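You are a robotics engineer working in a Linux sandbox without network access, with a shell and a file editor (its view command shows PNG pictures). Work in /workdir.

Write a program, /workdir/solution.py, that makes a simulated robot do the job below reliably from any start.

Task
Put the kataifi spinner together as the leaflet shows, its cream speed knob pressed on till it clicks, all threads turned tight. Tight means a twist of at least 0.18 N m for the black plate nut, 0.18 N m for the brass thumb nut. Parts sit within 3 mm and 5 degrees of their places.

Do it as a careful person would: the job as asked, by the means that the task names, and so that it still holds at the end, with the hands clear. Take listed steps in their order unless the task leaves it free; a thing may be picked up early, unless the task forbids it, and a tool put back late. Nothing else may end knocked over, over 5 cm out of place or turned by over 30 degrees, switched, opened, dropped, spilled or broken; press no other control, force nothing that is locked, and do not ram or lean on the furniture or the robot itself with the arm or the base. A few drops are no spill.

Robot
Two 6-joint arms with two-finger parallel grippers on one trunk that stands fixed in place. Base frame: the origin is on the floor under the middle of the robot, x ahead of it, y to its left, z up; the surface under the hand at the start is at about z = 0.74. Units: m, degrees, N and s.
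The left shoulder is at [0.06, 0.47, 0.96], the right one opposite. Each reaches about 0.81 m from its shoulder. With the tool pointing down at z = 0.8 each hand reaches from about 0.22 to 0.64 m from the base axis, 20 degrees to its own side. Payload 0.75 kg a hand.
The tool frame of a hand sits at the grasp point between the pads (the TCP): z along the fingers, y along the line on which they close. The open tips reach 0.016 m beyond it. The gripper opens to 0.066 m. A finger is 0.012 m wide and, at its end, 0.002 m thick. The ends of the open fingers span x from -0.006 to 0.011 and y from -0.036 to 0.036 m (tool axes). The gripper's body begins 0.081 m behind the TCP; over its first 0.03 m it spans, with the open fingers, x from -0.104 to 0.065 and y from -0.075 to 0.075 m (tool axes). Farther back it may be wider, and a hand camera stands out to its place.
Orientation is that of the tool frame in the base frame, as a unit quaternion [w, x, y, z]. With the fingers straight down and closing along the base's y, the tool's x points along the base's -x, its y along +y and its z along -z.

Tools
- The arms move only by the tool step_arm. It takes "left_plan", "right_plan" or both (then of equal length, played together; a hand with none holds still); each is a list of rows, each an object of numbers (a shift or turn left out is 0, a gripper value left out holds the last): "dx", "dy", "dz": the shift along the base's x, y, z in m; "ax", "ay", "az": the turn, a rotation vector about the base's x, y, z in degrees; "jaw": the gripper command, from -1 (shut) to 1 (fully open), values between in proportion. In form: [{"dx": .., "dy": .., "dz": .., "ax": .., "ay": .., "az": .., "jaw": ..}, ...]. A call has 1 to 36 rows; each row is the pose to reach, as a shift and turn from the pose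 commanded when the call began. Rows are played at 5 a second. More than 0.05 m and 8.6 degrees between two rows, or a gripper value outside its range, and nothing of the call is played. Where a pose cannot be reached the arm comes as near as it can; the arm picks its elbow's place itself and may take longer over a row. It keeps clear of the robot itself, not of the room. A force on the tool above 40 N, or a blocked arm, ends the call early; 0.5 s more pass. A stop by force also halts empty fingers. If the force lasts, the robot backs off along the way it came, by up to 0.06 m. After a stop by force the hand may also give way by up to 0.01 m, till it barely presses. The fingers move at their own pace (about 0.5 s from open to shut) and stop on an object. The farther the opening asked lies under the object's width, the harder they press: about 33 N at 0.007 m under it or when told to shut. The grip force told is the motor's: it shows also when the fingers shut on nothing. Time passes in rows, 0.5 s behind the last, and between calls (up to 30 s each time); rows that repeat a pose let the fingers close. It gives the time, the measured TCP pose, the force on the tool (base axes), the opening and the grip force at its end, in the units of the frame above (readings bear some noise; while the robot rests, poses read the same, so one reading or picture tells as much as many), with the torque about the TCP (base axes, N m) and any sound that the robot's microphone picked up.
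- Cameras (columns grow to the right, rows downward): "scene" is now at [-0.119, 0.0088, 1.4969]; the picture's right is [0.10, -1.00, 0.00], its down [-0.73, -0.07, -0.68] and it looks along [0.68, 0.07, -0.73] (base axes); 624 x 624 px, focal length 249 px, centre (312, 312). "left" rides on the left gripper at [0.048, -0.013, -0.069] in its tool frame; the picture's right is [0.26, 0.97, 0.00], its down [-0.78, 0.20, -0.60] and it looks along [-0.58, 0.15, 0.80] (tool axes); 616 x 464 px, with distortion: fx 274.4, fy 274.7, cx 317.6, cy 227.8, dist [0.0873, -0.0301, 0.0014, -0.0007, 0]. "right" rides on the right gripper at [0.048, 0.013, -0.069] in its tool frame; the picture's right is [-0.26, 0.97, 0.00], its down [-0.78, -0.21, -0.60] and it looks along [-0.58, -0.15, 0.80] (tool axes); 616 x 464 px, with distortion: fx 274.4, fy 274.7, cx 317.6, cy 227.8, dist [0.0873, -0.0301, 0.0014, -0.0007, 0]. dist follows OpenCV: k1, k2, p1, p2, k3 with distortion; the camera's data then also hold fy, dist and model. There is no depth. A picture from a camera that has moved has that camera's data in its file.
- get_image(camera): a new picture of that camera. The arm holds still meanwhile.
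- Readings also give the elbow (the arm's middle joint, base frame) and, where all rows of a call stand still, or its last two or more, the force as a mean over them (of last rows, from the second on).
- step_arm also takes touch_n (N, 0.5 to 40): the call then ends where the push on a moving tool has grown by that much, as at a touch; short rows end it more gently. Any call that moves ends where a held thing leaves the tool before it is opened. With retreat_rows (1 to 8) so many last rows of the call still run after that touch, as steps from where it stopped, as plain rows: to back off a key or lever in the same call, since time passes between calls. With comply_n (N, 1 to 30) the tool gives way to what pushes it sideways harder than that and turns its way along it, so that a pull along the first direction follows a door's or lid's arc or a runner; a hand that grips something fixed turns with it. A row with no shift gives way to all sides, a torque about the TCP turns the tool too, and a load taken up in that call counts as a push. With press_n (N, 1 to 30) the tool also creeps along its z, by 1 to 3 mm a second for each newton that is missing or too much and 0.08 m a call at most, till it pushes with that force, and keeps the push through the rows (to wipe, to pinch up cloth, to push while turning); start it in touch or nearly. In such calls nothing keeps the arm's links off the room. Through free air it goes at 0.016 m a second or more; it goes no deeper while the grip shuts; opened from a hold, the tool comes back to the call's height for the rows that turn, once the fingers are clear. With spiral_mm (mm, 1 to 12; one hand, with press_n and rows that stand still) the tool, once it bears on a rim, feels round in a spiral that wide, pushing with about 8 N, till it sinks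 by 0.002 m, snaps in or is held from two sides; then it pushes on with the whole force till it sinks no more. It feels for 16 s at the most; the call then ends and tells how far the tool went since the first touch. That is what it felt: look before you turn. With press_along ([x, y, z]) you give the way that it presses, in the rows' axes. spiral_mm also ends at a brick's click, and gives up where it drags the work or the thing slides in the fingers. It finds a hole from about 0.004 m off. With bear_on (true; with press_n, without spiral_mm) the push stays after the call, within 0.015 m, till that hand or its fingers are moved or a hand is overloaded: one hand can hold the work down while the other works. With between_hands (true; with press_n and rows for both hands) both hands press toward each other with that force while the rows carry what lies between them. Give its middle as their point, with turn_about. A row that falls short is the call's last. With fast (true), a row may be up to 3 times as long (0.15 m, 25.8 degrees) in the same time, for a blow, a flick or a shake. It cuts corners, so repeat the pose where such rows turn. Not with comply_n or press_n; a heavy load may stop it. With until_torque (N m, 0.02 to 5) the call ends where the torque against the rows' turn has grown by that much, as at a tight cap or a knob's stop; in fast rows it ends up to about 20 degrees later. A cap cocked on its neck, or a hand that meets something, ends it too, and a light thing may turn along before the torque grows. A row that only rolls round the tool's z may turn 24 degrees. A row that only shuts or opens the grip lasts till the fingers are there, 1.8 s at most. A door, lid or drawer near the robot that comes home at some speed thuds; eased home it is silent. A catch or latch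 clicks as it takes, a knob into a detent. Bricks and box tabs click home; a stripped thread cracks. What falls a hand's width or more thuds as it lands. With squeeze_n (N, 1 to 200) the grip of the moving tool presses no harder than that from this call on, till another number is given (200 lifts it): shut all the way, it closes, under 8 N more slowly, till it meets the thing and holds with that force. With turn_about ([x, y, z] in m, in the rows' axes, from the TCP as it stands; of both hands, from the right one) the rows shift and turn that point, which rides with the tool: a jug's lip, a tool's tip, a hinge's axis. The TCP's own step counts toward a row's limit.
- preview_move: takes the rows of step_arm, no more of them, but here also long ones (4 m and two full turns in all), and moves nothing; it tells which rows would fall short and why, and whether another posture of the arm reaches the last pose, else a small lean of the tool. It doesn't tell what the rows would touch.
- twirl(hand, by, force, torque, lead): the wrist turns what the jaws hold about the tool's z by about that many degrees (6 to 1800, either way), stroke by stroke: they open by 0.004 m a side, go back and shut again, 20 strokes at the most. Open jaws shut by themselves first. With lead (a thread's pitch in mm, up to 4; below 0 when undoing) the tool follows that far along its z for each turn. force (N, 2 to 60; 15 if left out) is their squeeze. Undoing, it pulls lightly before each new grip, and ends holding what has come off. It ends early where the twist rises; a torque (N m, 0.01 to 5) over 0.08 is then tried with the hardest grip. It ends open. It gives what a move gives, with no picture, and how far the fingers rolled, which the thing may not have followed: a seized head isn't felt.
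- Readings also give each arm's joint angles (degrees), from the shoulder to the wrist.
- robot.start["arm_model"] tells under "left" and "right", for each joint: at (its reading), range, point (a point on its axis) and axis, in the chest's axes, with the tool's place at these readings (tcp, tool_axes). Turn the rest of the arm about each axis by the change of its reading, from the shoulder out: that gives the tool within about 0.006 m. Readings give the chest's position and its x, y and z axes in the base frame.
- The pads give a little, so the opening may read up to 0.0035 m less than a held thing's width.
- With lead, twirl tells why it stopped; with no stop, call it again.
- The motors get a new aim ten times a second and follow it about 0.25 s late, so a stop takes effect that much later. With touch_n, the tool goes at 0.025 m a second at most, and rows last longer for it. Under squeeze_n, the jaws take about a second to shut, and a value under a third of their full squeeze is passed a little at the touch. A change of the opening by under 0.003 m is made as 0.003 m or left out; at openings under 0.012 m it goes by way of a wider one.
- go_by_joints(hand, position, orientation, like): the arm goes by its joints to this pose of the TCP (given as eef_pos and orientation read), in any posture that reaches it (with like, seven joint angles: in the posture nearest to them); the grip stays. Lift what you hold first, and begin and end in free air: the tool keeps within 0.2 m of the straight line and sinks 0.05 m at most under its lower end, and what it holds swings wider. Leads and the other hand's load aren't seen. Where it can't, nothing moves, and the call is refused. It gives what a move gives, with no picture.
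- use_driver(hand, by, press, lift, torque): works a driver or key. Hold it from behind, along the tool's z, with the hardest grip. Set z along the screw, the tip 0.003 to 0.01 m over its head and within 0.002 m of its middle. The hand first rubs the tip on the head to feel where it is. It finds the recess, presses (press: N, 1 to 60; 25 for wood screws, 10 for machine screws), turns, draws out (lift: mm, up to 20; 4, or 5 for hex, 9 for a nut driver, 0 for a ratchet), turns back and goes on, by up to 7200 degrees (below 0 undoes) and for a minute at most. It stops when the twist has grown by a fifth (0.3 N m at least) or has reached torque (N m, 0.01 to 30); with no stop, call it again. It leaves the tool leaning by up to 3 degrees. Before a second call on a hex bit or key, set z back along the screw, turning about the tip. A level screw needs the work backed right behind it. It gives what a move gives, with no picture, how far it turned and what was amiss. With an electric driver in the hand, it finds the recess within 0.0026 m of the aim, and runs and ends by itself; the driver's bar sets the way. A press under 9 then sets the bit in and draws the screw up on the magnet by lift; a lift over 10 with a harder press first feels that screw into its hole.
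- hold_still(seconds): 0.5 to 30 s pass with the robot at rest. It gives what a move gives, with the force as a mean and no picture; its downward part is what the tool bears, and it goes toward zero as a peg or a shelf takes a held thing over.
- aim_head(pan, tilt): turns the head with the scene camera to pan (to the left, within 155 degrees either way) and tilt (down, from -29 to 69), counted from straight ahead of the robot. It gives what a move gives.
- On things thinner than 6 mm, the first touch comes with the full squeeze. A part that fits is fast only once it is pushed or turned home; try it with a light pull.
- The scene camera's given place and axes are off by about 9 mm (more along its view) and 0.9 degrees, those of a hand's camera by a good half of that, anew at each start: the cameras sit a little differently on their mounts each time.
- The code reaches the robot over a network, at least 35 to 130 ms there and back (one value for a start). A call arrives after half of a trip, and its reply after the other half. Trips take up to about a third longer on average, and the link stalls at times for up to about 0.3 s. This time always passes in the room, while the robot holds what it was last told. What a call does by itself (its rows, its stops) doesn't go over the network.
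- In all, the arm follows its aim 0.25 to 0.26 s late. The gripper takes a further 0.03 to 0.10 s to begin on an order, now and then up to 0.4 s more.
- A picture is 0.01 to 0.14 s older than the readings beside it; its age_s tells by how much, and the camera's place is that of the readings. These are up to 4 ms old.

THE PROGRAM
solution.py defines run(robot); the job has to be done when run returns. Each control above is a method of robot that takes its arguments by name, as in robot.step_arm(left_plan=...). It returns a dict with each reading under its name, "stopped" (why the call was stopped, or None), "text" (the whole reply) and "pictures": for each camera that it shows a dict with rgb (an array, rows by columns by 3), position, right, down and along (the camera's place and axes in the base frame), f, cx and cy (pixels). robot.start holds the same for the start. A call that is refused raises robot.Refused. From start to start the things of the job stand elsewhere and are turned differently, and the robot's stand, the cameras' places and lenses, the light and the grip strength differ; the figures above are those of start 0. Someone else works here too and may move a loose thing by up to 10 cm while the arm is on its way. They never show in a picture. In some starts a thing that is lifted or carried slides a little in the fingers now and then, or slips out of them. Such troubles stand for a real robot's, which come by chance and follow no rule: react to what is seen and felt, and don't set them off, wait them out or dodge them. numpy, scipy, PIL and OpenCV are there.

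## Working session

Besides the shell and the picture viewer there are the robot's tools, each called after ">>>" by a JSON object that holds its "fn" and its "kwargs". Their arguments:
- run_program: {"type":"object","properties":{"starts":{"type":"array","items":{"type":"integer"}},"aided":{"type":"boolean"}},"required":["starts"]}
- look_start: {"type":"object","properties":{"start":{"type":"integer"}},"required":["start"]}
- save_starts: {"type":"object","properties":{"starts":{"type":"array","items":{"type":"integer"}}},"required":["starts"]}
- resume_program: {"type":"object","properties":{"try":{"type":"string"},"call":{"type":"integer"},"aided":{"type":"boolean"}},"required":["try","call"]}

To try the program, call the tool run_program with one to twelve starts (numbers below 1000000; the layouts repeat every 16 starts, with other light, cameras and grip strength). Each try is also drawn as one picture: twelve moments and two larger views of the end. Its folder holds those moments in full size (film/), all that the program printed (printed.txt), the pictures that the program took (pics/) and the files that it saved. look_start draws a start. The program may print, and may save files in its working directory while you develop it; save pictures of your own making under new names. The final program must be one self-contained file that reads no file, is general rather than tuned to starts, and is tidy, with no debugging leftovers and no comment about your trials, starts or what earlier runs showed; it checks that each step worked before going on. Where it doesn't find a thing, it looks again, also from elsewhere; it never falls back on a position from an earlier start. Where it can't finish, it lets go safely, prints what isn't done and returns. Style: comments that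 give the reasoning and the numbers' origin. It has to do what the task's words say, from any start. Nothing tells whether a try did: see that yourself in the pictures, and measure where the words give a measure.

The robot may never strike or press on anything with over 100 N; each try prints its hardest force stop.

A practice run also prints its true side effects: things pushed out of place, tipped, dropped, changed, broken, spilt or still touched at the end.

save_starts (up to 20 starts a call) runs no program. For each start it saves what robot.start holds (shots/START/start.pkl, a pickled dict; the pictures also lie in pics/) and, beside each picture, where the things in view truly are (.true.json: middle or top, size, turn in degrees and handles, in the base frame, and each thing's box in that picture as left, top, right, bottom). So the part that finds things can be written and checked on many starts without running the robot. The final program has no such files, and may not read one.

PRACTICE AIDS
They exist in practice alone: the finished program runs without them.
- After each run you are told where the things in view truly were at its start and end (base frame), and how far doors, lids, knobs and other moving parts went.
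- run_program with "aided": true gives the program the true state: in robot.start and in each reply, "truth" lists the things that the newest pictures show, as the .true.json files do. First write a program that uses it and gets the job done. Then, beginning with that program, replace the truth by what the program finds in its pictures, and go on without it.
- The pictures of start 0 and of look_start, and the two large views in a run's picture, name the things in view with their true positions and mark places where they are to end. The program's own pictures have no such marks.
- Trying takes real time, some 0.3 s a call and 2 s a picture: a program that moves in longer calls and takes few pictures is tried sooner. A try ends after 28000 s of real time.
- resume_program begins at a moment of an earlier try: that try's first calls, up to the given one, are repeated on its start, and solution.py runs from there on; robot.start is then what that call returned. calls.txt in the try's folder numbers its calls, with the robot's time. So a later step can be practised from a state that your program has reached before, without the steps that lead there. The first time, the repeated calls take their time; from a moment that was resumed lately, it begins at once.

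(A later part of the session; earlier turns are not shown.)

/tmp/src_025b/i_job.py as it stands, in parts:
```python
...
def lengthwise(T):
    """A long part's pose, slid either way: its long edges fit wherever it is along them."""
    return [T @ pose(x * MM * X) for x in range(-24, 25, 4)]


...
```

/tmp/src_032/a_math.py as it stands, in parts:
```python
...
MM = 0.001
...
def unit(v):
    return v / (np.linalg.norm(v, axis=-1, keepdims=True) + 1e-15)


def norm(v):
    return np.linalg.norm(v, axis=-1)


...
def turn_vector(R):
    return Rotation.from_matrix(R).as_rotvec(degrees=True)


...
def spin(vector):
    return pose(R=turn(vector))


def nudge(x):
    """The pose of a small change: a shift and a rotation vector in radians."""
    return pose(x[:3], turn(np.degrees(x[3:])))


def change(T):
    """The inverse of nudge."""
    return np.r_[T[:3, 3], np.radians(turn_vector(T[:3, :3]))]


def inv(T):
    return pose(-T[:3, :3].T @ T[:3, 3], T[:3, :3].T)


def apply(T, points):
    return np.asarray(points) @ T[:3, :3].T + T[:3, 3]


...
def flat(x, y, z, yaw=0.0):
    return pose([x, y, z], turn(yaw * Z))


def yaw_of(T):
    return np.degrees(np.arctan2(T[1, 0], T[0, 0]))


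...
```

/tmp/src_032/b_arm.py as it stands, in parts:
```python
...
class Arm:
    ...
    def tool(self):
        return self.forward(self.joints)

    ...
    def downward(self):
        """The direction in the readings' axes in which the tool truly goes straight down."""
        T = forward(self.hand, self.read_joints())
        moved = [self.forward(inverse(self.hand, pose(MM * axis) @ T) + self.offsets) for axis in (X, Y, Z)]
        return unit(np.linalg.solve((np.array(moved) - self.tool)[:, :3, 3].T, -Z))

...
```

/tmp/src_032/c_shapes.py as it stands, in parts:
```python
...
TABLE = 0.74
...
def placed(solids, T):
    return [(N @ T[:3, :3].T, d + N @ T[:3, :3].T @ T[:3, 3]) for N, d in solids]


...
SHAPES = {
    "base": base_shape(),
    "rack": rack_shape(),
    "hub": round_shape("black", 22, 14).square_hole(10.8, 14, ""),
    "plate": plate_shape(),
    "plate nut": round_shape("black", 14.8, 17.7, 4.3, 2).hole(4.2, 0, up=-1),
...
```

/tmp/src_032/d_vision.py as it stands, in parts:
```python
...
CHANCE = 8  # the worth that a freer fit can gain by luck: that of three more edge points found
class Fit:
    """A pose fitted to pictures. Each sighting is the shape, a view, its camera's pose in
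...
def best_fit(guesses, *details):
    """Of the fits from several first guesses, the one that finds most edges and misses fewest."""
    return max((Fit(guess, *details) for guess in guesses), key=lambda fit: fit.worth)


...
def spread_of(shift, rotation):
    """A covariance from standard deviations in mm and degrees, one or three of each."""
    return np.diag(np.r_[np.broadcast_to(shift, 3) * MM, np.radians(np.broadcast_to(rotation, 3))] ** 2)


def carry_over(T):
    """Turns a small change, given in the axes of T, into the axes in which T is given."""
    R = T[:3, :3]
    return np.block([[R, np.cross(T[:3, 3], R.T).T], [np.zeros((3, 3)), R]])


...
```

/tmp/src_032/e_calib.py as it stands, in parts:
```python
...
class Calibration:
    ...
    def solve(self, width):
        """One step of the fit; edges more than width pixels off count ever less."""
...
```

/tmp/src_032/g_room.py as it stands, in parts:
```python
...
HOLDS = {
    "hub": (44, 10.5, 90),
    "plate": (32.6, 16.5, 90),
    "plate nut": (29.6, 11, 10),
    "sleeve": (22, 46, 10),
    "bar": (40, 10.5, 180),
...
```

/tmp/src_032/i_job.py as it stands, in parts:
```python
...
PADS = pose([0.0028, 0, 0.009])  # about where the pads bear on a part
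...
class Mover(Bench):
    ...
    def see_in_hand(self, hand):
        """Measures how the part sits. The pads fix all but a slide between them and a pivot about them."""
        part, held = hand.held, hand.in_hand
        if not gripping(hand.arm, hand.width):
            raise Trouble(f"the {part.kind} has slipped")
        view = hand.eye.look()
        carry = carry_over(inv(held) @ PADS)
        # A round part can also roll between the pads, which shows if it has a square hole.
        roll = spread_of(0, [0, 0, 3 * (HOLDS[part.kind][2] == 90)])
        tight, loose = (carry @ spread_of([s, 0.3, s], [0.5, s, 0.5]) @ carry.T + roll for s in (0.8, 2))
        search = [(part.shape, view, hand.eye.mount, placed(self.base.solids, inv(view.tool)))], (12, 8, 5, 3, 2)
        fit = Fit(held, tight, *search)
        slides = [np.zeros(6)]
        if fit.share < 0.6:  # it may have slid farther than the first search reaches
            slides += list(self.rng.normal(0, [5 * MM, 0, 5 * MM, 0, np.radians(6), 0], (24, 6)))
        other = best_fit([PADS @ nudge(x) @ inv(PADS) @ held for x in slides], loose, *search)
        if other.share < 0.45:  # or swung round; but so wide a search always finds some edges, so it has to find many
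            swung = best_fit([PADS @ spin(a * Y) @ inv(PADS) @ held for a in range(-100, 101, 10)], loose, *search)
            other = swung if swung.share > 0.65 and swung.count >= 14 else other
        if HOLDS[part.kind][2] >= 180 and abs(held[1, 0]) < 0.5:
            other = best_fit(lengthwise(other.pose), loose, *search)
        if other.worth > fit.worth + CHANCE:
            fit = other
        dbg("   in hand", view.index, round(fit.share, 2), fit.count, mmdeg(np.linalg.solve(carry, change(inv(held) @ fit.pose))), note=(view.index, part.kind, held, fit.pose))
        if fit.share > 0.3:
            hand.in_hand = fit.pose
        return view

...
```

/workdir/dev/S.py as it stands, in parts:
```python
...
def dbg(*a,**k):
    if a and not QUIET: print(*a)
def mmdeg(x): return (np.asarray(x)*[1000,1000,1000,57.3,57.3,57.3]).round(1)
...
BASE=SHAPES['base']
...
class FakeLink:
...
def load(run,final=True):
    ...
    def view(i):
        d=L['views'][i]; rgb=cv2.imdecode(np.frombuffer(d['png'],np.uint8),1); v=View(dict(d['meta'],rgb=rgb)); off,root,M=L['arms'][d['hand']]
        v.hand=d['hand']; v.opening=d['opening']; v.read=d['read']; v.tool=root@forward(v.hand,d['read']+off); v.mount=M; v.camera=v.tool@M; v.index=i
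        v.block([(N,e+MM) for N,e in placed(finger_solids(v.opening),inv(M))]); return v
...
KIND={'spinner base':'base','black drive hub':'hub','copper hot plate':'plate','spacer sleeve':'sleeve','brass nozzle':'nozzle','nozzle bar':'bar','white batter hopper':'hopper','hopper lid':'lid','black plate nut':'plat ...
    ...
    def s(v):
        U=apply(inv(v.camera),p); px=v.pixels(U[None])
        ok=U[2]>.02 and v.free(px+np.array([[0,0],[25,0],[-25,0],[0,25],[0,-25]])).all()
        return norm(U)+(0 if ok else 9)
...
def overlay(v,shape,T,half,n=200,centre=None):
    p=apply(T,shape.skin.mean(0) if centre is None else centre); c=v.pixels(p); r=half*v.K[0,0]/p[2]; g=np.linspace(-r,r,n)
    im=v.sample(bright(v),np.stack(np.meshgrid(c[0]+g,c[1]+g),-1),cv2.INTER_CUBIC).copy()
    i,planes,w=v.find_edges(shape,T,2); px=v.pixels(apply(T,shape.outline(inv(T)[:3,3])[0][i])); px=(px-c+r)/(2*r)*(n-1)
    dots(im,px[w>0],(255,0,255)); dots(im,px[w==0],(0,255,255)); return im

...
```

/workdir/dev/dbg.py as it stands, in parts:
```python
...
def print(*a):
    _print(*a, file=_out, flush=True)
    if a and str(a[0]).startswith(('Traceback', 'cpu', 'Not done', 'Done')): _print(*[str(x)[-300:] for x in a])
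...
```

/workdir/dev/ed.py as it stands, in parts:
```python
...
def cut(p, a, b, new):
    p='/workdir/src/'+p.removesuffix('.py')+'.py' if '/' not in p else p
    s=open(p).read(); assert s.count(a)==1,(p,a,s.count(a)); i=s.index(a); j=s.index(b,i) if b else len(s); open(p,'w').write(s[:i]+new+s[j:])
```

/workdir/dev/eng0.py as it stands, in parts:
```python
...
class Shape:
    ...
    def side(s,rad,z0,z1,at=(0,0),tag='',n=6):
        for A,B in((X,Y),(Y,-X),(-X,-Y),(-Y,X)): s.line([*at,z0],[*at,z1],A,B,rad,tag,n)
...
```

View /workdir/v/a.png

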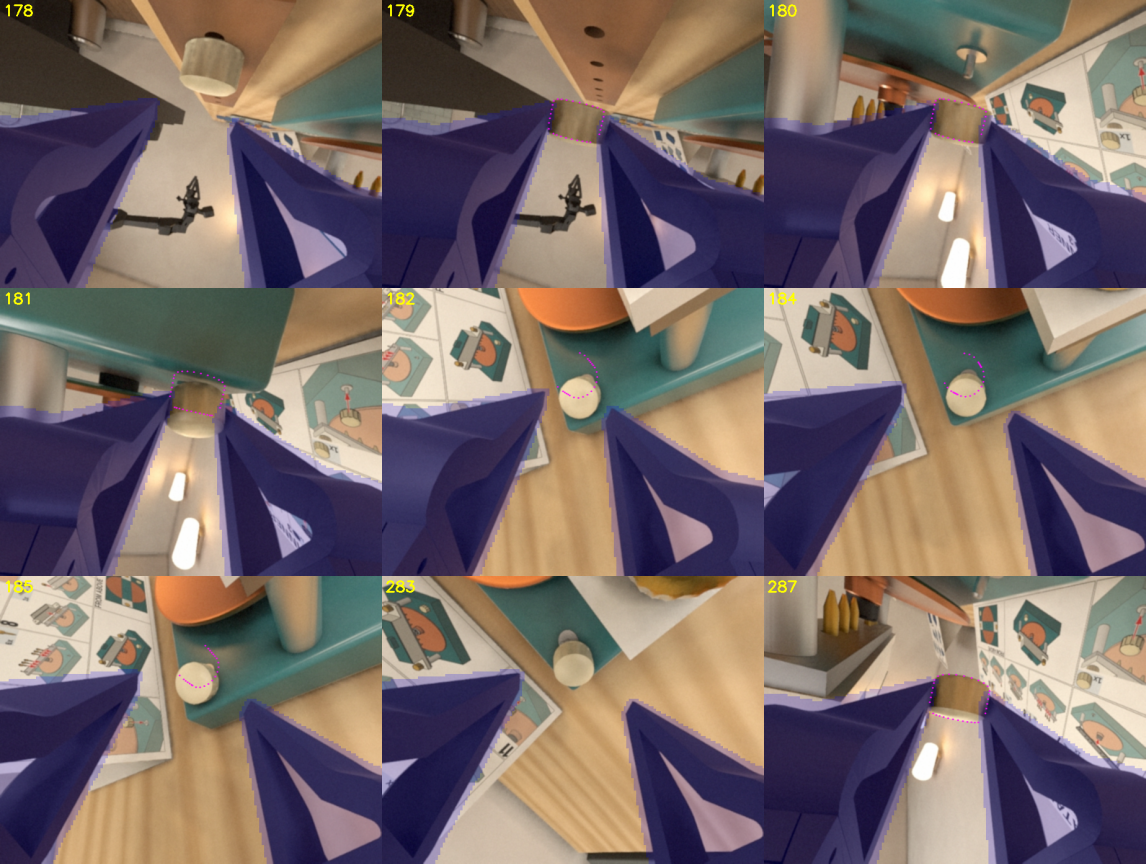

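```bash
cd /workdir; sed -n 20,135p src/c_shapes.py; grep -n "knob" src/c_shapes.py src/f_parts.py
```

```text
def crosses(eye, points, solids, shrink=0.0):
    """Which of the sight lines from eye to the points pass through a solid."""
    hit = np.zeros(len(points), bool)
    for N, d in solids:
        a, b = N @ eye - d + shrink, points @ N.T - d + shrink
        with np.errstate(all="ignore"):
            t = a / (a - b)
        enter = np.where((a > 0) & (b < a), t, 0).max(1)
        leave = np.where((b > 0) & (b > a), t, 1).min(1)
        hit |= (enter < leave) & ~((a > 0) & (b > 0)).any(1)
    return hit


class Shape:
    """A thing's edges, to be found in pictures, and the convex solids that it fills.

    An edge point has a tangent, the normals of the two faces that meet there, the
    radius by which it is rounded, and the colour of what lies inside it.
    """

    def __init__(self, colour=""):
        self.colour = colour
        self.edges, self.colours = np.zeros((0, 13)), np.zeros(0, str)
        self.solids, self.skin = [], np.zeros((0, 3))

    def edge(self, points, tangent, a, b, radius=0, colour=None):
        one = np.ones((len(points), 1))
        rows = np.c_[points * MM, one * tangent, one * a, one * b, one[:, 0] * radius * MM]
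        self.edges = np.r_[self.edges, rows]
        self.colours = np.r_[self.colours, [self.colour if colour is None else colour] * len(points)]
        return self

    def line(self, p, q, a, b, radius=0, colour=None, n=None):
        p, q = np.array(p, float), np.array(q, float)
        n = n or int(np.clip(np.sqrt(norm(q - p) * 2), 2, 26))
        share = (np.arange(n) + 0.5) / n
        radius = np.interp(share, [0, 1], np.broadcast_to(radius, 2))
        return self.edge(p + share[:, None] * (q - p), unit(q - p), a, b, radius, colour)

    def block(self, low, high, radius=0):
        """The solid of a box, without edges."""
        low, high = np.array(low) * MM, np.array(high) * MM
        N = np.r_[np.eye(3), -np.eye(3)]
        if radius:
            N = np.r_[N, [unit(np.roll([a * u, b * (3 - u), 0], k))
                          for k in range(3) for a in (-1, 1) for b in (-1, 1) for u in (1, 2)]]
        half = (high - low) / 2 - radius * MM
        self.solids.append((N, N @ (low + high) / 2 + np.abs(N) @ half + radius * MM))
        axes = [np.linspace(a, b, 2 + int((b - a) / 0.016)) for a, b in zip(low, high)]
        grid = np.stack(np.meshgrid(*axes), -1).reshape(-1, 3)
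        self.skin = np.r_[self.skin, grid[((grid == low) | (grid == high)).any(1)]]
        return self

    def box(self, low, high, radius=0, foot=False):
        """A box with its edges. Those at its foot lie in shadow and are mostly left out."""
        middle, half = np.add(low, high) / 2, np.subtract(high, low) / 2 - radius
        for k in range(3):
            along = np.eye(3)[k] * max(half[k] - 1, 0.5)
            for a in (np.eye(3)[k - 1], -np.eye(3)[k - 1]):
                for b in (np.eye(3)[k - 2], -np.eye(3)[k - 2]):
                    if foot or a[2] + b[2] >= 0:
                        centre = middle + (a + b) * half
                        self.line(centre - along, centre + along, a, b, radius)
        return self.block(low, high, radius)

    def rim(self, radius, z, at=(0, 0), up=1, rounding=0, colour=None):
        u = circle(int(np.clip(6 * np.sqrt(radius), 12, 60)))
        points = u * (radius - rounding) + [*at, z - up * rounding]
        return self.edge(points, np.cross(Z, u), up * Z, u, rounding, colour)

    def flank(self, radius, z0, z1, at=(0, 0), colour=None):
        """The outline of a cylinder, or of a cone if radius is a pair."""
        for a, b in ((X, Y), (Y, -X), (-X, -Y), (-Y, X)):
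            self.line([*at, z0], [*at, z1], a, b, radius, colour)
        return self

    def drum(self, radius, z0, z1, at=(0, 0)):
        """The solid of a cylinder, without edges."""
        u = circle(16)
        self.solids.append((np.r_[u, [Z, -Z]], np.r_[u @ [*at, 0] + 0.985 * radius, z1, -z0] * MM))
        u = circle(int(np.clip(radius / 2, 6, 40)))
        for z in np.linspace(z0, z1, 2 + int((z1 - z0) / 16)):
            self.skin = np.r_[self.skin, (u * radius + [*at, z]) * MM]
        return self

    def hole(self, radius, z, at=(0, 0), up=1):
        u = circle(12)
        return self.edge(u * radius + [*at, z], np.cross(Z, u), up * Z, up * Z - 0.01 * u, 0, "hole")

    def square_hole(self, side, z, colour="hole"):
        for u in (X, Y, -X, -Y):
            middle, v = z * Z + u * side / 2, np.cross(Z, u) * side * 0.38
            self.line(middle - v, middle + v, Z, Z - 0.01 * u, 0, colour, n=6)
        return self

    def join(self, other, T):
        """Takes in the edges and solids of another shape, which stands at T."""
        directions = (other.edges[:, 3:12].reshape(-1, 3) @ T[:3, :3].T).reshape(-1, 9)
        self.edges = np.r_[self.edges, np.c_[apply(T, other.edges[:, :3]), directions, other.edges[:, 12]]]
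        self.colours = np.r_[self.colours, other.colours]
        self.solids += placed(other.solids, T)

    @property
    def middle(self):
        return (self.skin.min(0) + self.skin.max(0)) / 2

    def outline(self, eye):
        """Seen from eye: each edge's point, tangent, outward side, whether it shows at
        all, and whether it is a border of the thing rather than a crease in it."""
        P, T, A, B = (self.edges[:, k:k + 3] for k in (0, 3, 6, 9))
        radius, view = self.edges[:, 12:], eye - P
        facing_a, facing_b = (A * view).sum(1), (B * view).sum(1)
        across = view - T * (view * T).sum(1, keepdims=True)
        out = np.cross(T, unit(across))
        is_hole = (A * B).sum(1, keepdims=True) > 0.9
        out *= np.sign((out * np.where(is_hole, B - A, A + B)).sum(1, keepdims=True) + 1e-12)
src/c_shapes.py:245:    "knob": round_shape("cream", 15.7, 20, 4.3, 2.2).hole(3.3, 0, up=-1),
src/c_shapes.py:249:LONG, CAPS = tuple(FALLEN_SHAPES), ("plate nut", "thumb nut", "knob")
src/f_parts.py:36:    "knob": [("cream", 18, np.eye(4), [0]), ("cream", 24, lying(15.7, 20), range(0, 180, 20))],
src/f_parts.py:207:    """Whether a cap nut or the knob stands on its head: its dark bore then shows on top."""
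```

```bash
cd /workdir; sed -n 135,160p src/c_shapes.py; grep -n -A14 "^def round_shape" src/c_shapes.py; cat > dev/t33.py <<'EOF'
from S import *
import S as _S
L=load('032_start111'); ims=[]
for i in (179,180,181,287,174):
    v=L['view'](i); n=[n for n in L['notes'] if n[0]==i][0]; held=n[2]; sh=SHAPES['knob']
    if i in(180,181): held=[n for n in L['notes'] if n[0]==179][0][2]
    carry=carry_over(inv(held)@PADS)
    tight,loose=(carry@spread_of([s,.3,s],[.5,s,.5])@carry.T for s in(.8,2))
    search=[(sh,v,v.mount,[])],(12,8,5,3,2)
    a=Fit(held,tight,*search); b=Fit(held,loose,*search); c=Fit(n[3],tight,*search)
    for f in (a,b,c): print(i,f.count,f.total,f.worth,mmdeg(np.linalg.solve(carry,change(inv(held)@f.pose))))
    ims.append(np.vstack([overlay(v,sh,inv(v.mount)@f.pose,.03,240) for f in (a,c)]))
cv2.imwrite('/workdir/v/a.png',np.hstack(ims)[...,::-1])
EOF
cd dev; python t33.py
```

```text
        out *= np.sign((out * np.where(is_hole, B - A, A + B)).sum(1, keepdims=True) + 1e-12)
        sine = np.minimum(radius / (norm(across)[:, None] + 1e-9), 0.99)
        points = P + radius * (out * np.sqrt(1 - sine**2) + unit(across) * sine)
        border = facing_a * facing_b < 0
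        crease = (radius[:, 0] == 0) & (facing_a > 0) & (facing_b > 0)
        return points, T, out, border | crease, border


def circle(n):
    t = (np.arange(n) + 0.5) * 2 * np.pi / n
    return np.c_[np.cos(t), np.sin(t), 0 * t]


BASE_TOP, POST_TOP, SPINDLE_TOP = 50, 151, 97.6
POSTS = (-140, 140)
SHAFT, SHAFT_TOP = (125, -72), 66
NOZZLE_HOLES = (-86, -61, -36, 36, 61, 86)
RACK_HOLES, RACK_TOP = (-90, -54, -18, 18, 54, 90), 38
NOZZLE_NECK = 34.2


def base_box():
    return Shape("teal").box([-159.5, -104.65, 0], [159.5, 104.65, BASE_TOP], 6)


def base_shape():
176:def round_shape(colour, radius, height, top=0, foot=0):
177-    """A cylinder whose upper and lower rims are rounded by top and foot."""
178-    s = Shape(colour).rim(radius, height, rounding=top).rim(radius, 0, up=-1, rounding=foot)
179-    return s.flank(radius, foot, height - top).drum(radius, 0, height)
180-
181-
182-def plate_shape():
183-    s = round_shape("copper", 105, 6).square_hole(10.8, 22)
184-    return s.rim(16.3, 22, rounding=2, colour="").flank(16.3, 8, 20, colour="").drum(16.3, 6, 22)
185-
186-
187-def sleeve_shape():
188-    return Shape().rim(11, 62, colour="steel").hole(4.45, 62).flank(10.9, 5, 62).drum(11, 0, 62)
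189-
190-
179 11 20 13 [-0.4  0.1 -0.2  0.   0.1 -0.1]
179 10 20 10 [-0.3  0.1 -0.5  0.   0.  -0.1]
179 18 21 33 [-4.7 -0.   9.6  0.2 -0.1 -0.3]
180 14 20 22 [-0.3  0.  -0.3  0.   0.  -0. ]
180 14 20 22 [-0.2  0.  -0.4  0.   0.  -0. ]
180 17 21 30 [-4.5 -0.   9.5  0.2 -0.2 -0.3]
181 2 20 -14 [ 0.1 -0.  -0.  -0.   0.   0. ]
181 6 18 0 [-1.2  0.  -1.1 -0.   0.3  0. ]
181 6 29 -11 [ 2.  -0.  15.6  0.1 -1.9 -0.2]
287 12 22 14 [-0.6 -0.  -0.3  0.   0.1 -0. ]
287 20 22 38 [-2.3  0.1 -0.   0.  -1.1 -0. ]
287 20 22 38 [-2.4  0.1  0.2 -0.  -1.3  0. ]
174 18 20 34 [ 0.  -0.1 -0.5  0.  -0.  -0. ]
174 18 20 34 [ 0.1 -0.  -0.7  0.   0.3 -0. ]
174 18 20 34 [ 0.1 -0.1 -0.6  0.1 -0.  -0. ]
```

View /workdir/v/a.png

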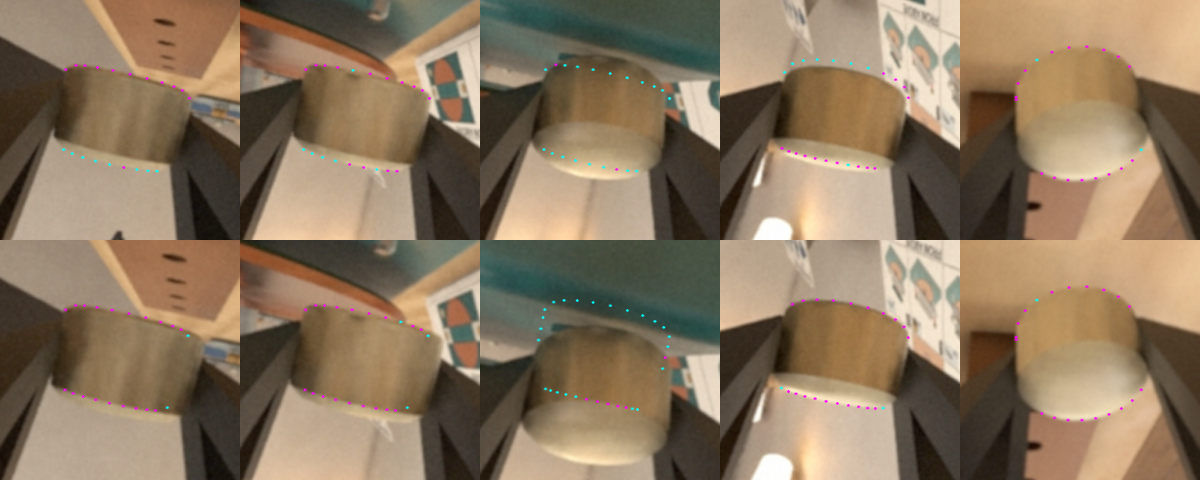

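```bash
cd /workdir/dev; export OMP_NUM_THREADS=1; cat > t34.py <<'EOF'
from S import *
import re
rows=[]
for run in sorted(p.split('/')[-1] for p in glob.glob('/workdir/runs/032_*')+glob.glob('/workdir/runs/027_*')):
    L=pickle.load(open(f'/workdir/runs/{run}/log.pkl','rb')); T=open(f'/workdir/runs/{run}/dbg.txt').read().split('\n')
    for k,l in enumerate(T):
        m=re.match(r'   in hand (\d+) ([\d.]+) (\d+)',l)
        if not m: continue
        i=int(m[1]); n=[n for n in L['notes'] if n[0]==i]
        if not n or float(m[2])<=.3: continue
        n=n[0]; d=L['views'][i]; M=L['arms'][d['hand']][2]; sh=SHAPES[n[1]]
        c=apply(inv(n[2]),PADS[:3,3]); s=(apply(n[3],c)-PADS[:3,3])/MM; rot=norm(turn_vector(n[3][:3,:3]@n[2][:3,:3].T))
        sight=unit(apply(n[2],sh.middle)-M[:3,3]); g=-d['tool'][2,:3]
        prev=[x for x in T[max(k-4,0):k] if x.startswith(('   closed','      at','   in hand'))]; stage=prev[-1].split()[0] if prev else '?'
        rows.append((n[1],stage,norm(s)))
        if norm(s)>3.5 or rot>8: print(run[4:],i,n[1],{'closed':'pick','in':'carry','at':'lowered'}.get(stage,stage),m[2],m[3],'slide',s[[0,2]].round(1),'rot',round(rot),'down',round(s@g,1),'sight',round(s@sight,1),'across',round(norm(s-(s@sight)*sight),1))
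print(len(rows))
EOF
python t34.py
```

```text
start64 94 nozzle lowered 0.7 7 slide [ 0.2 -0.3] rot 49 down -0.3 sight -0.4 across 0.1
start65 106 nozzle lowered 0.56 5 slide [ 0.1 -0.3] rot 50 down -0.2 sight -0.3 across 0.1
start65 110 nozzle pick 0.52 16 slide [-3.5  3.5] rot 1 down 2.4 sight 4.8 across 1.2
start65 112 nozzle lowered 0.5 5 slide [-2. -1.] rot 40 down 1.4 sight 0.3 across 2.2
start65 123 hopper carry 0.75 88 slide [2.6 3.9] rot 1 down 4.6 sight 2.6 across 4.0
start65 153 lid carry 0.92 36 slide [1.6 3.6] rot 1 down 3.9 sight 2.5 across 3.1
start66 77 nozzle lowered 0.56 5 slide [1.2 0.2] rot 92 down 1.2 sight -0.2 across 1.2
start66 78 nozzle lowered 0.82 28 slide [0.1 0.9] rot 91 down 0.8 sight 0.7 across 0.6
start66 80 nozzle lowered 0.62 5 slide [0.8 0.1] rot 91 down 0.7 sight -0.1 across 0.8
start66 81 nozzle lowered 0.85 29 slide [ 0.9 -0.4] rot 92 down -0.8 sight -0.8 across 0.6
start67 135 nozzle lowered 0.44 4 slide [-1.3 -0.5] rot 50 down 1.1 sight 0.3 across 1.4
start67 141 nozzle lowered 0.64 7 slide [-0.1  0. ] rot 51 down 0.1 sight 0.1 across 0.1
start67 146 nozzle carry 0.58 19 slide [ 1.7 -3.6] rot 3 down -2.5 sight -3.9 across 0.8
start67 147 nozzle lowered 0.44 4 slide [-1.2 -0.5] rot 39 down 1.0 sight 0.3 across 1.3
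start67 158 nozzle lowered 0.32 10 slide [0.8 0.2] rot 102 down 0.7 sight -0.0 across 0.8
start68 33 hub lowered 0.74 32 slide [2.  3.8] rot 5 down 4.3 sight 2.1 across 3.7
start68 93 nozzle lowered 0.43 6 slide [-0.1  0.7] rot 41 down 0.4 sight 0.7 across 0.4
start68 99 nozzle lowered 0.36 4 slide [-0.   0.1] rot 40 down 0.1 sight 0.1 across 0.1
start68 121 rack carry 0.77 75 slide [-0.2  3.5] rot 0 down 3.4 sight 3.1 across 1.7
start68 127 nozzle lowered 0.33 8 slide [0.7 1.2] rot 100 down 1.3 sight 0.9 across 1.1
start68 128 nozzle lowered 0.62 24 slide [0.8 0. ] rot 99 down 0.6 sight -0.4 across 0.7
start68 147 nozzle lowered 0.55 6 slide [-0.4 -0.8] rot 50 down 0.2 sight -0.4 across 0.8
start68 184 lid lowered 0.8 32 slide [-5.5  0.8] rot 2 down 0.8 sight 3.3 across 4.4
start69 80 bar pick 0.89 84 slide [2.9 2.1] rot 4 down 3.3 sight 0.4 across 3.6
start69 94 nozzle lowered 0.43 6 slide [ 0.8 -0. ] rot 50 down -0.7 sight -0.5 across 0.6
start70 111 nozzle lowered 0.67 6 slide [-1.  -0.6] rot 39 down 0.6 sight 0.1 across 1.2
start70 163 thumb nut pick 0.74 17 slide [-1.5  3.4] rot 1 down 1.1 sight 3.7 across 0.3
start70 164 thumb nut carry 0.95 21 slide [ 1.2 -4.3] rot 2 down -1.8 sight -4.3 across 0.9
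start72 60 sleeve lowered 0.71 22 slide [ 1.2 -3.3] rot 1 down -1.2 sight -3.5 across 0.6
start72 114 nozzle lowered 0.38 5 slide [-1.5 -1.3] rot 91 down -1.9 sight -0.7 across 1.9
start72 115 nozzle lowered 0.78 29 slide [ 1.5 -1.6] rot 92 down -2.1 sight -2.2 across 0.4
start72 149 nozzle pick 0.66 19 slide [1.2 0.4] rot 37 down -0.4 sight -0.0 across 1.3
start72 151 nozzle lowered 0.6 6 slide [1.2 1.3] rot 40 down 1.5 sight 0.6 across 1.6
start72 198 lid carry 0.82 32 slide [4.1 2.3] rot 0 down 3.0 sight 0.2 across 4.7
start73 115 bar carry 0.85 69 slide [-0.8  4.4] rot 0 down 4.5 sight 4.2 across 1.6
start73 121 rack carry 0.61 49 slide [2.  5.2] rot 0 down 5.4 sight 3.8 across 4.1
start73 130 nozzle lowered 0.91 31 slide [0.3 0.4] rot 91 down 0.5 sight 0.3 across 0.5
start73 161 nozzle lowered 0.5 6 slide [ 0.3 -0.5] rot 49 down -0.4 sight -0.6 across 0.2
start73 172 nozzle lowered 0.31 11 slide [ 0.6 -1.1] rot 100 down -0.2 sight -1.2 across 0.4
start73 214 rack carry 0.66 59 slide [-0.8  6.7] rot 0 down 6.2 sight 6.3 across 2.3
start73 235 hopper carry 0.81 88 slide [3.7 6.3] rot 0 down 7.3 sight 4.6 across 5.7
start74 168 thumb nut carry 0.74 14 slide [ 1.3 -1.1] rot 9 down -0.9 sight -1.6 across 0.6
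start75 342 rack lowered 0.57 49 slide [-0.2 -4.1] rot 6 down -3.8 sight -3.7 across 1.9
start75 346 rack carry 0.78 63 slide [-0.7  7.3] rot 1 down 7.2 sight 6.8 across 2.7
start100 62 sleeve lowered 0.79 22 slide [ 0.7 -4.4] rot 1 down -2.0 sight -4.4 across 1.0
start103 34 hub lowered 0.85 22 slide [-2.2  3.2] rot 1 down 1.3 sight 3.8 across 0.8
start104 47 plate carry 0.94 48 slide [2.8 5.5] rot 1 down 6.1 sight 3.3 across 5.2
start104 134 bar carry 0.83 86 slide [2.2 4.9] rot 0 down 5.4 sight 3.1 across 4.4
start104 224 lid pick 0.97 36 slide [0.8 4.8] rot 0 down 4.8 sight 4.0 across 2.7
start105 138 hopper carry 0.78 83 slide [3.5 3.8] rot 1 down 4.8 sight 2.3 across 4.6
start105 151 thumb nut lowered 0.72 13 slide [-1.   3.9] rot 4 down 3.1 sight 4.0 across 1.0
start106 88 nozzle lowered 0.65 24 slide [ 1.9 -3.6] rot 4 down 0.8 sight -4.1 across 0.8
start108 124 nozzle lowered 0.63 24 slide [-2.4  5.2] rot 4 down 1.5 sight 5.7 across 0.7
start108 176 thumb nut pick 0.75 15 slide [-1.9  4.7] rot 4 down 2.7 sight 5.0 across 0.7
start108 178 thumb nut lowered 0.73 16 slide [-1.2  3.8] rot 6 down 2.2 sight 4.0 across 0.6
start111 87 bar carry 0.79 86 slide [4.1 2. ] rot 0 down 4.3 sight -0.2 across 4.6
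start111 179 knob pick 0.86 18 slide [-4.7  9.6] rot 0 down 0.7 sight 10.5 across 1.6
start111 181 knob lowered 0.33 6 slide [6.9 6.2] rot 2 down 8.9 sight 2.0 across 9.0
1765
```

```bash
cd /workdir/dev; export OMP_NUM_THREADS=1; cat > t35.py <<'EOF'
from S import *
import re
def wrap(a,p=360): return (a+p/2)%p-p/2
rng=np.random.default_rng(0); out=[]
for run in sys.argv[2:]:
    L=load(run); T=open(f'/workdir/runs/{run}/dbg.txt').read().split('\n')
    for k,l in enumerate(T):
        m=re.match(r'   in hand (\d+) ([\d.]+) (\d+)',l)
        if not m: continue
        i=int(m[1]); n=[n for n in L['notes'] if n[0]==i]
        if not n or HOLDS[n[0][1]][2]>=180: continue
        _,kind,held,old=n[0]; v=L['view'](i); sh=SHAPES[kind]; d=L['views'][i]
        prev=[x for x in T[max(k-4,0):k] if x.startswith(('   closed','      at','   in hand'))]; stage=prev[-1].split()[0] if prev else '?'
        carry=carry_over(inv(held)@PADS); roll=spread_of(0,[0,0,3*(HOLDS[kind][2]==90)])
        tight,loose=(carry@spread_of([s,.3,s],[.5,s,.5])@carry.T+roll for s in(.8,2))
        search=[(sh,v,v.mount,placed(BASE.solids,inv(d['tool'])@L['base']))],(12,8,5,3,2)
        fit=Fit(held,tight,*search); slides=[np.zeros(6)]
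        if fit.share<.6: slides+=list(rng.normal(0,[5*MM,0,5*MM,0,np.radians(6),0],(24,6)))
        F=[fit]+[Fit(PADS@nudge(x)@inv(PADS)@held,loose,*search) for x in slides]
        tr=L['calls'][d['call']-1][2].get('truth'); p=None
        if isinstance(tr,list):
            b=[o for t in [c[2].get('truth') for c in L['calls'][:d['call']][::-1]]+[L['truth0']] if isinstance(t,list) for o in t if o['name']=='spinner base'][0]
            B=[s for s in L['snaps'] if s[0]<=d['call']+30]; B=B[-1][2]['parts'][0]['pose'] if B else L['base']
            M=B@inv(flat(*b['centre'][:2],TABLE,b['yaw']+180*(abs(wrap(b['yaw']-yaw_of(B)))>90)))
            c=[apply(M,o['centre']) for o in tr if KIND.get(o['name'])==kind]; w=apply(d['tool']@held,sh.middle)
            c=[x for x in c if norm(x-w)<.02]; p=c[0] if c else None
        out.append(dict(run=run,i=i,kind=kind,stage=stage,held=held,tool=d['tool'],mount=v.mount,true=p,fits=[(f.pose,f.count,f.total) for f in F]))
pickle.dump(out,open(sys.argv[1],'wb'))
EOF
cd ../runs; A=$(ls -d 027_*); B=$(ls -d 032_*); cd ../dev; time (python t35.py /tmp/h27.pkl $A & python t35.py /tmp/h32.pkl $B; wait)
```

```text
real	1m3.144s
user	1m52.271s
sys	0m2.171s
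```

```bash
cd /workdir/dev; export OMP_NUM_THREADS=1; cat > t36.py <<'EOF'
from S import *
def choose(c,k,free=0):
    F=c['fits']; side=lambda T:norm((c['tool'][:3,:3]@(apply(T@inv(c['held']),PADS[:3,3])-PADS[:3,3]))[:2])/MM
    w=[3*n-t-k*max(side(T)-free,0) for T,n,t in F]; j=1+int(np.argmax(w[1:]))
    j=j if w[j]>w[0]+CHANCE else 0
    return F[j][0] if F[j][1]/max(F[j][2],1)>.3 else c['held']
A=[c for c in pickle.load(open('/tmp/h27.pkl','rb')) if c['true'] is not None]; B=pickle.load(open('/tmp/h32.pkl','rb'))
err=lambda c,T:norm((apply(c['tool']@T,SHAPES[c['kind']].middle)-c['true'])[:2])/MM
print(len(A))
for k in (0,2,4,6):
    e=np.array([err(c,choose(c,k)) for c in A]); print(k,np.percentile(e,[50,90,99,100]),(e>2.5).sum(),(e>3.5).sum())
print('held',np.percentile([err(c,c['held']) for c in A],[50,90,99,100]))
for c in A+B:
    a,b=choose(c,0),choose(c,3)
    if norm((a-b)[:3,3])>1.5*MM: print(c['run'][4:],c['i'],c['kind'],c['stage'],'moved',*[round(norm(apply(T,SHAPES[c['kind']].middle)-apply(c['held'],SHAPES[c['kind']].middle))/MM,1) for T in (a,b)],*(('err',round(err(c,a),1),round(err(c,b),1)) if c['true'] is not None else ()))
EOF
python t36.py
```

```text
558
0 [1.13 2.83 4.25 6.75] 76 27
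2 [1.11 2.83 4.25 6.75] 75 28
4 [1.11 2.83 4.25 6.75] 75 28
6 [1.11 2.85 4.25 6.75] 74 28
held [1.17 2.88 4.34 6.65]
start68 97 nozzle closed moved 2.2 0.3 err 2.5 3.9
start70 111 nozzle at moved 5.4 0.0 err 2.2 1.1
start70 163 thumb nut closed moved 4.3 0.6 err 3.0 1.5
start74 126 nozzle closed moved 3.6 0.4 err 1.2 0.5
start100 62 sleeve at moved 6.7 2.2
start102 110 sleeve at moved 2.3 1.5
start102 204 thumb nut closed moved 3.8 0.6
start103 45 plate at moved 2.9 0.2
start103 143 nozzle at moved 2.4 0.0
start105 110 nozzle at moved 5.3 0.1
start108 124 nozzle at moved 4.3 0.2
start108 176 thumb nut closed moved 4.3 0.6
start108 178 thumb nut at moved 3.1 0.1
start109 110 nozzle in moved 2.5 0.0
start111 179 knob closed moved 8.9 0.5
```

```bash
cd /workdir/dev; cat > e7.py <<'EOF'
from ed import *
cut('i_job.py','''        fit = Fit(held, tight, *search)
''','''        dbg("   in hand"''','''        long = HOLDS[part.kind][2] >= 180

        def worth(fit):
            # Parts slide downward. On a small one, a shift sideways is mostly a misjudged
            # distance from the camera, so each millimetre of it has to win an edge point.
            shift = view.tool[:3, :3] @ (apply(fit.pose @ inv(held), PADS[:3, 3]) - PADS[:3, 3])
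            return fit.worth - (0 if long else 3 * norm(shift[:2]) / MM)

        fit = Fit(held, tight, *search)
        slides = [np.zeros(6)]
        if fit.share < 0.6:  # it may have slid farther than the first search reaches
            slides += list(self.rng.normal(0, [5 * MM, 0, 5 * MM, 0, np.radians(6), 0], (24, 6)))
        other = max((Fit(PADS @ nudge(x) @ inv(PADS) @ held, loose, *search) for x in slides), key=worth)
        if other.share < 0.45:  # or swung round; but so wide a search always finds some edges, so it has to find many
            swung = best_fit([PADS @ spin(a * Y) @ inv(PADS) @ held for a in range(-100, 101, 10)], loose, *search)
            other = swung if swung.share > 0.65 and swung.count >= 14 else other
        if long and abs(held[1, 0]) < 0.5:
            other = best_fit(lengthwise(other.pose), loose, *search)
        if worth(other) > worth(fit) + CHANCE:
            fit = other
''')
EOF
python e7.py; cd ..; sed -n 1,242p src/f_parts.py | grep -v "^\s*dbg(" | sed -n 20,205p
```

```text
    return raised(T, -apply(T, SHAPES[kind].skin)[:, 2].min())


# For each kind: the colour and the height (mm) of what shows from above, its pose at rest, and
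# the turns (degrees) at which that looks different. The first is how it is laid out; the others
# are how it may come to rest after a fall.
RESTS = {
    "rack": [("rack", 38, np.eye(4), range(0, 180, 3))],
    "plate": [("copper", 6, np.eye(4), [0])],
    "bar": [("steel", 10, np.eye(4), range(0, 180, 3)), ("steel", 36, rolled("bar", 90), range(0, 180, 2))],
    "hopper": [("grey", 18, np.eye(4), range(0, 180, 3)), ("grey", 48, rolled("hopper", 90), range(0, 360, 4)),
               ("grey", 54, rolled("hopper", 180), range(0, 180, 3))],
    "lid": [("teal", 10, np.eye(4), range(0, 180, 4)), ("teal", 20, rolled("lid", 137), range(0, 360, 4)),
            ("teal", 26, rolled("lid", 180), range(0, 180, 4))],
    "hub": [("black", 12, np.eye(4), [0]), ("black", 32, lying(22, 14), range(0, 180, 15))],
    "plate nut": [("black", 13, np.eye(4), [0]), ("black", 22, lying(14.8, 17.7), range(0, 180, 20))],
    "knob": [("cream", 18, np.eye(4), [0]), ("cream", 24, lying(15.7, 20), range(0, 180, 20))],
    "sleeve": [("steel", 62, np.eye(4), [0]), ("steel", 18, lying(11, 62), range(0, 180, 10))],
    "thumb nut": [("brass", 14, np.eye(4), [0]), ("brass", 20, lying(13.3, 23.2), range(0, 180, 20))],
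    "nozzle": [("brass", 6, LYING_NOZZLE, range(0, 360, 12))],
}
COUNTS = {"sleeve": 2, "thumb nut": 2, "nozzle": 6}
# The score that a find needs: pale and thin things score low, and much else is as grey as a sleeve.
SURE = {"hopper": 0.22, "nozzle": 0.24, "sleeve": 0.4}


class Part:
    def __init__(self, kind, T):
        self.kind, self.pose = kind, T
        self.berth = None  # where it was put
        self.fast = False  # whether it is seen home, and tight if it has to be

    @property
    def fallen(self):
        """Whether it has to be set upright before it can be fitted."""
        return self.kind != "nozzle" and self.pose[2, 2] < 0.8

    @property
    def shape(self):
        return FALLEN_SHAPES[self.kind] if self.kind in LONG and self.fallen else SHAPES[self.kind]

    @property
    def fitted(self):
        return self.berth is not None and self.berth.seat is not None

    @property
    def middle(self):
        return apply(self.pose, self.shape.middle)

    @property
    def top(self):
        return apply(self.pose, self.shape.skin[:, 2].max() * Z)

    @property
    def solids(self):
        return placed(self.shape.solids, self.pose)


def resting_spread(part, shift, rotation):
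    """A part's covariance from deviations along and about the room's axes."""
    carry = carry_over(inv(part.pose) @ pose(part.middle))
    return carry @ spread_of(shift, rotation) @ carry.T


def levelled(T, rest):
    """The pose rest, shifted and turned on its level surface so as to come nearest to T."""
    return pose([*T[:2, 3], rest[2, 3]], turn(yaw_of(T @ inv(rest)) * Z) @ rest[:3, :3])


def sharpness(view, points, camera=None):
    """How well a view, or one like it from this camera, shows the points from above."""
    camera = view.camera if camera is None else camera
    U = apply(inv(camera), points)
    steepness = np.maximum(camera[2, 3] - points[..., 2], 0) / norm(U)
    return steepness**4 / norm(U) ** 2 * view.free(view.pixels(U)) * (norm(U[..., :2]) < 1.5 * U[..., 2])


def plan_view(views, colour, xs, ys, z):
    """How like this colour each cell at height z is, and whether any view shows it."""
    cells = np.stack(np.meshgrid(xs, ys, [z], indexing="ij"), -1)[:, :, 0]
    total, weights = np.zeros((2, len(xs), len(ys)), np.float32)
    for view in views:
        weight, pixels = sharpness(view, cells), view.pixels(apply(inv(view.camera), cells))
        total += weight * view.likeness(colour, view.sample(view.image, pixels))
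        weights += weight
    return total / (weights + 1e-6), (weights > 0.2).astype(np.float32)


def colour_at(views, colour, point, half):
    """How like this colour a level square around point is."""
    xs, ys = (c + np.linspace(-half, half, 7) for c in point[:2])
    return plan_view(views, colour, xs, ys, point[2])[0].mean()


def square_turn(part, view):
    """The turn of a part's square hole: the direction that most of the edges there share."""
    u = np.stack(np.meshgrid(*[np.linspace(-9, 9, 61) * MM] * 2, [0]), -1)[:, :, 0]
    patch = view.sample(view.image, view.pixels(apply(inv(view.camera), u + part.top))).sum(-1)
    slope = np.gradient(patch, axis=1) + 1j * np.gradient(patch, axis=0)
    return np.degrees(np.angle((slope**4 / (np.abs(slope) ** 2 + 1e-6))[norm(u) < 9 * MM].sum())) / 4


def suggestions(kind, views, low, high, floor, fallen):
    """Where a part of this kind may rest on a surface at height floor, with a score each."""
    xs, ys = (np.arange(a, b, CELL) for a, b in zip(low, high))
    found = []
    for colour, level, rest, yaws in RESTS[kind][:None if fallen else 1]:
        likeness, seen = plan_view(views, colour, xs, ys, floor + level * MM)
        n = int(norm(apply(rest, SHAPES[kind].skin)[:, :2]).max() / CELL) + 5
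        below = np.stack(np.meshgrid(*[np.arange(-n, n + 1) * CELL] * 2, [-0.01], indexing="ij"), -1)
        outline = crosses(50 * Z, below.reshape(-1, 3), placed(SHAPES[kind].solids, rest))
        outline = outline.reshape(2 * n + 1, -1).astype(np.float32)
        best, best_yaw = np.zeros((2, *seen.shape))
        # What is out of sight counts for a third, so that a part can be half hidden.
        likeness = likeness * seen + 0.33 * (1 - seen)
        for yaw in yaws:
            inside = cv2.warpAffine(outline, cv2.getRotationMatrix2D((n, n), yaw, 1), outline.shape)
            around = cv2.dilate(inside, cv2.getStructuringElement(cv2.MORPH_ELLIPSE, (7, 7))) - inside
            score = cv2.filter2D(likeness, -1, inside / inside.sum() - around / around.sum())
            best_yaw, best = np.where(score > best, yaw, best_yaw), np.maximum(score, best)
        cells = np.stack(np.meshgrid(xs, ys, indexing="ij"), -1)
        for _ in range(COUNTS.get(kind, 1) + 8):
            i, j = np.unravel_index(best.argmax(), best.shape)
            if best[i, j] > 0.25:
                found.append((best[i, j], Part(kind, flat(xs[i], ys[j], floor, best_yaw[i, j]) @ rest)))
            along, across = np.moveaxis(np.abs((cells - cells[i, j]) @ turn(best_yaw[i, j] * Z)[:2, :2]), -1, 0)
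            best[(along < max(0.8 * n * CELL, 0.02)) & (across < 0.02)] = 0
    return found


def fit_part(part, views, hiding, shift=4, rotation=5, least=0.1):
    """Fits a resting part to the views that show it best; None if none is worth least."""
    def worth(view):
        points = apply(part.pose, part.shape.edges[::3, :3])
        U = apply(inv(view.camera), points + 0.002 * Z)
        shown = view.free(view.pixels(U)) & (U[:, 2] > 0.02) & ~crosses(view.camera[:3, 3], points, hiding, 2 * MM)
        ray = view.camera[:3, 3] - part.middle
        return shown.mean() ** 2 * ray[2] / norm(ray) ** 2

    ranked = sorted(((worth(view), view) for view in views), key=lambda pair: -pair[0])[:3]
    views = [view for value, view in ranked if value > max(0.35 * ranked[0][0], least)]
    if not views:
        return None
    pixel = norm(views[0].camera[:3, 3] - part.middle) / views[0].K[0, 0]
    reach = np.clip(2 * shift * MM / pixel, 4, 30)
    reaches = np.geomspace(reach, 2, 3 + int(reach / 6)).round()
    spread = resting_spread(part, [shift, shift, 0.8], [0.3, 0.3, rotation])
    return Fit(part.pose, spread, [(part.shape, view, view.camera, hiding) for view in views], reaches)


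def fit_anyhow(part, views, hiding):
    """Fits a part that may lie any way up, or lean on something, to views from close by."""
    kind, middle = part.kind, part.shape.middle
    floor = apply(part.pose, part.shape.skin)[:, 2].min()

    def fit(R, shift, tilt):
        T = pose(part.middle, R) @ pose(-middle)
        trial = Part(kind, raised(T, floor - apply(T, part.shape.skin)[:, 2].min()))
        sightings = [(trial.shape, view, view.camera, hiding) for view in views]
        spread = resting_spread(trial, [6, 6, shift], [tilt, tilt, 10])
        found = Fit(trial.pose, spread, sightings, (24, 14, 8, 5, 3, 2))
        if kind in LONG and found.share > 0.3:
            found = best_fit(lengthwise(found.pose)[::2], spread, sightings, (8, 5, 3, 2))
        return found

    if kind in LONG:
        rolls = {"bar": (0, 90, -90), "hopper": (0, 90, -90, 180), "lid": (0, 137, -137, 180)}[kind]
        heading = turn(yaw_of(part.pose) * Z)
        rests = [heading @ turn(roll * X) for roll in rolls]
        leans = [heading @ turn(pitch * Y) @ turn(roll * X)
                 for pitch in (0, -6, 6, -15, 15) for roll in rolls + (-30, 30, -60, 60)]
    else:
        rests = [turn(yaw * Z) @ rest[:3, :3]
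                 for _, _, rest, yaws in RESTS[kind] for yaw in range(0, 360, 20)[:len(yaws) ** 2]]
        tilts = {"plate": (8, 22), "nozzle": (35, 60, 110)}.get(kind, (25, 60))
        leans = [turn(yaw * Z) @ turn(tilt * Y) for tilt in tilts for yaw in range(0, 360, 30)]
    best = max((fit(R, 2, 0.3) for R in rests), key=lambda found: found.worth)
    for other in (fit(R, 8, 10) for R in leans if best.share < 0.8):
        # Two views disagree by a millimetre, which a free fit makes up for by tilting a small part.
        tilted = min(abs(angle(other.pose[:3, 2], Z) - angle(R[:, 2], Z)) for R in rests) > 12
        sunken = apply(other.pose, part.shape.skin)[:, 2].min() <= TABLE - 3 * MM
        if (tilted or kind in (*LONG, "plate")) and not sunken and other.worth > best.worth + CHANCE:
            best = other
    return best
```

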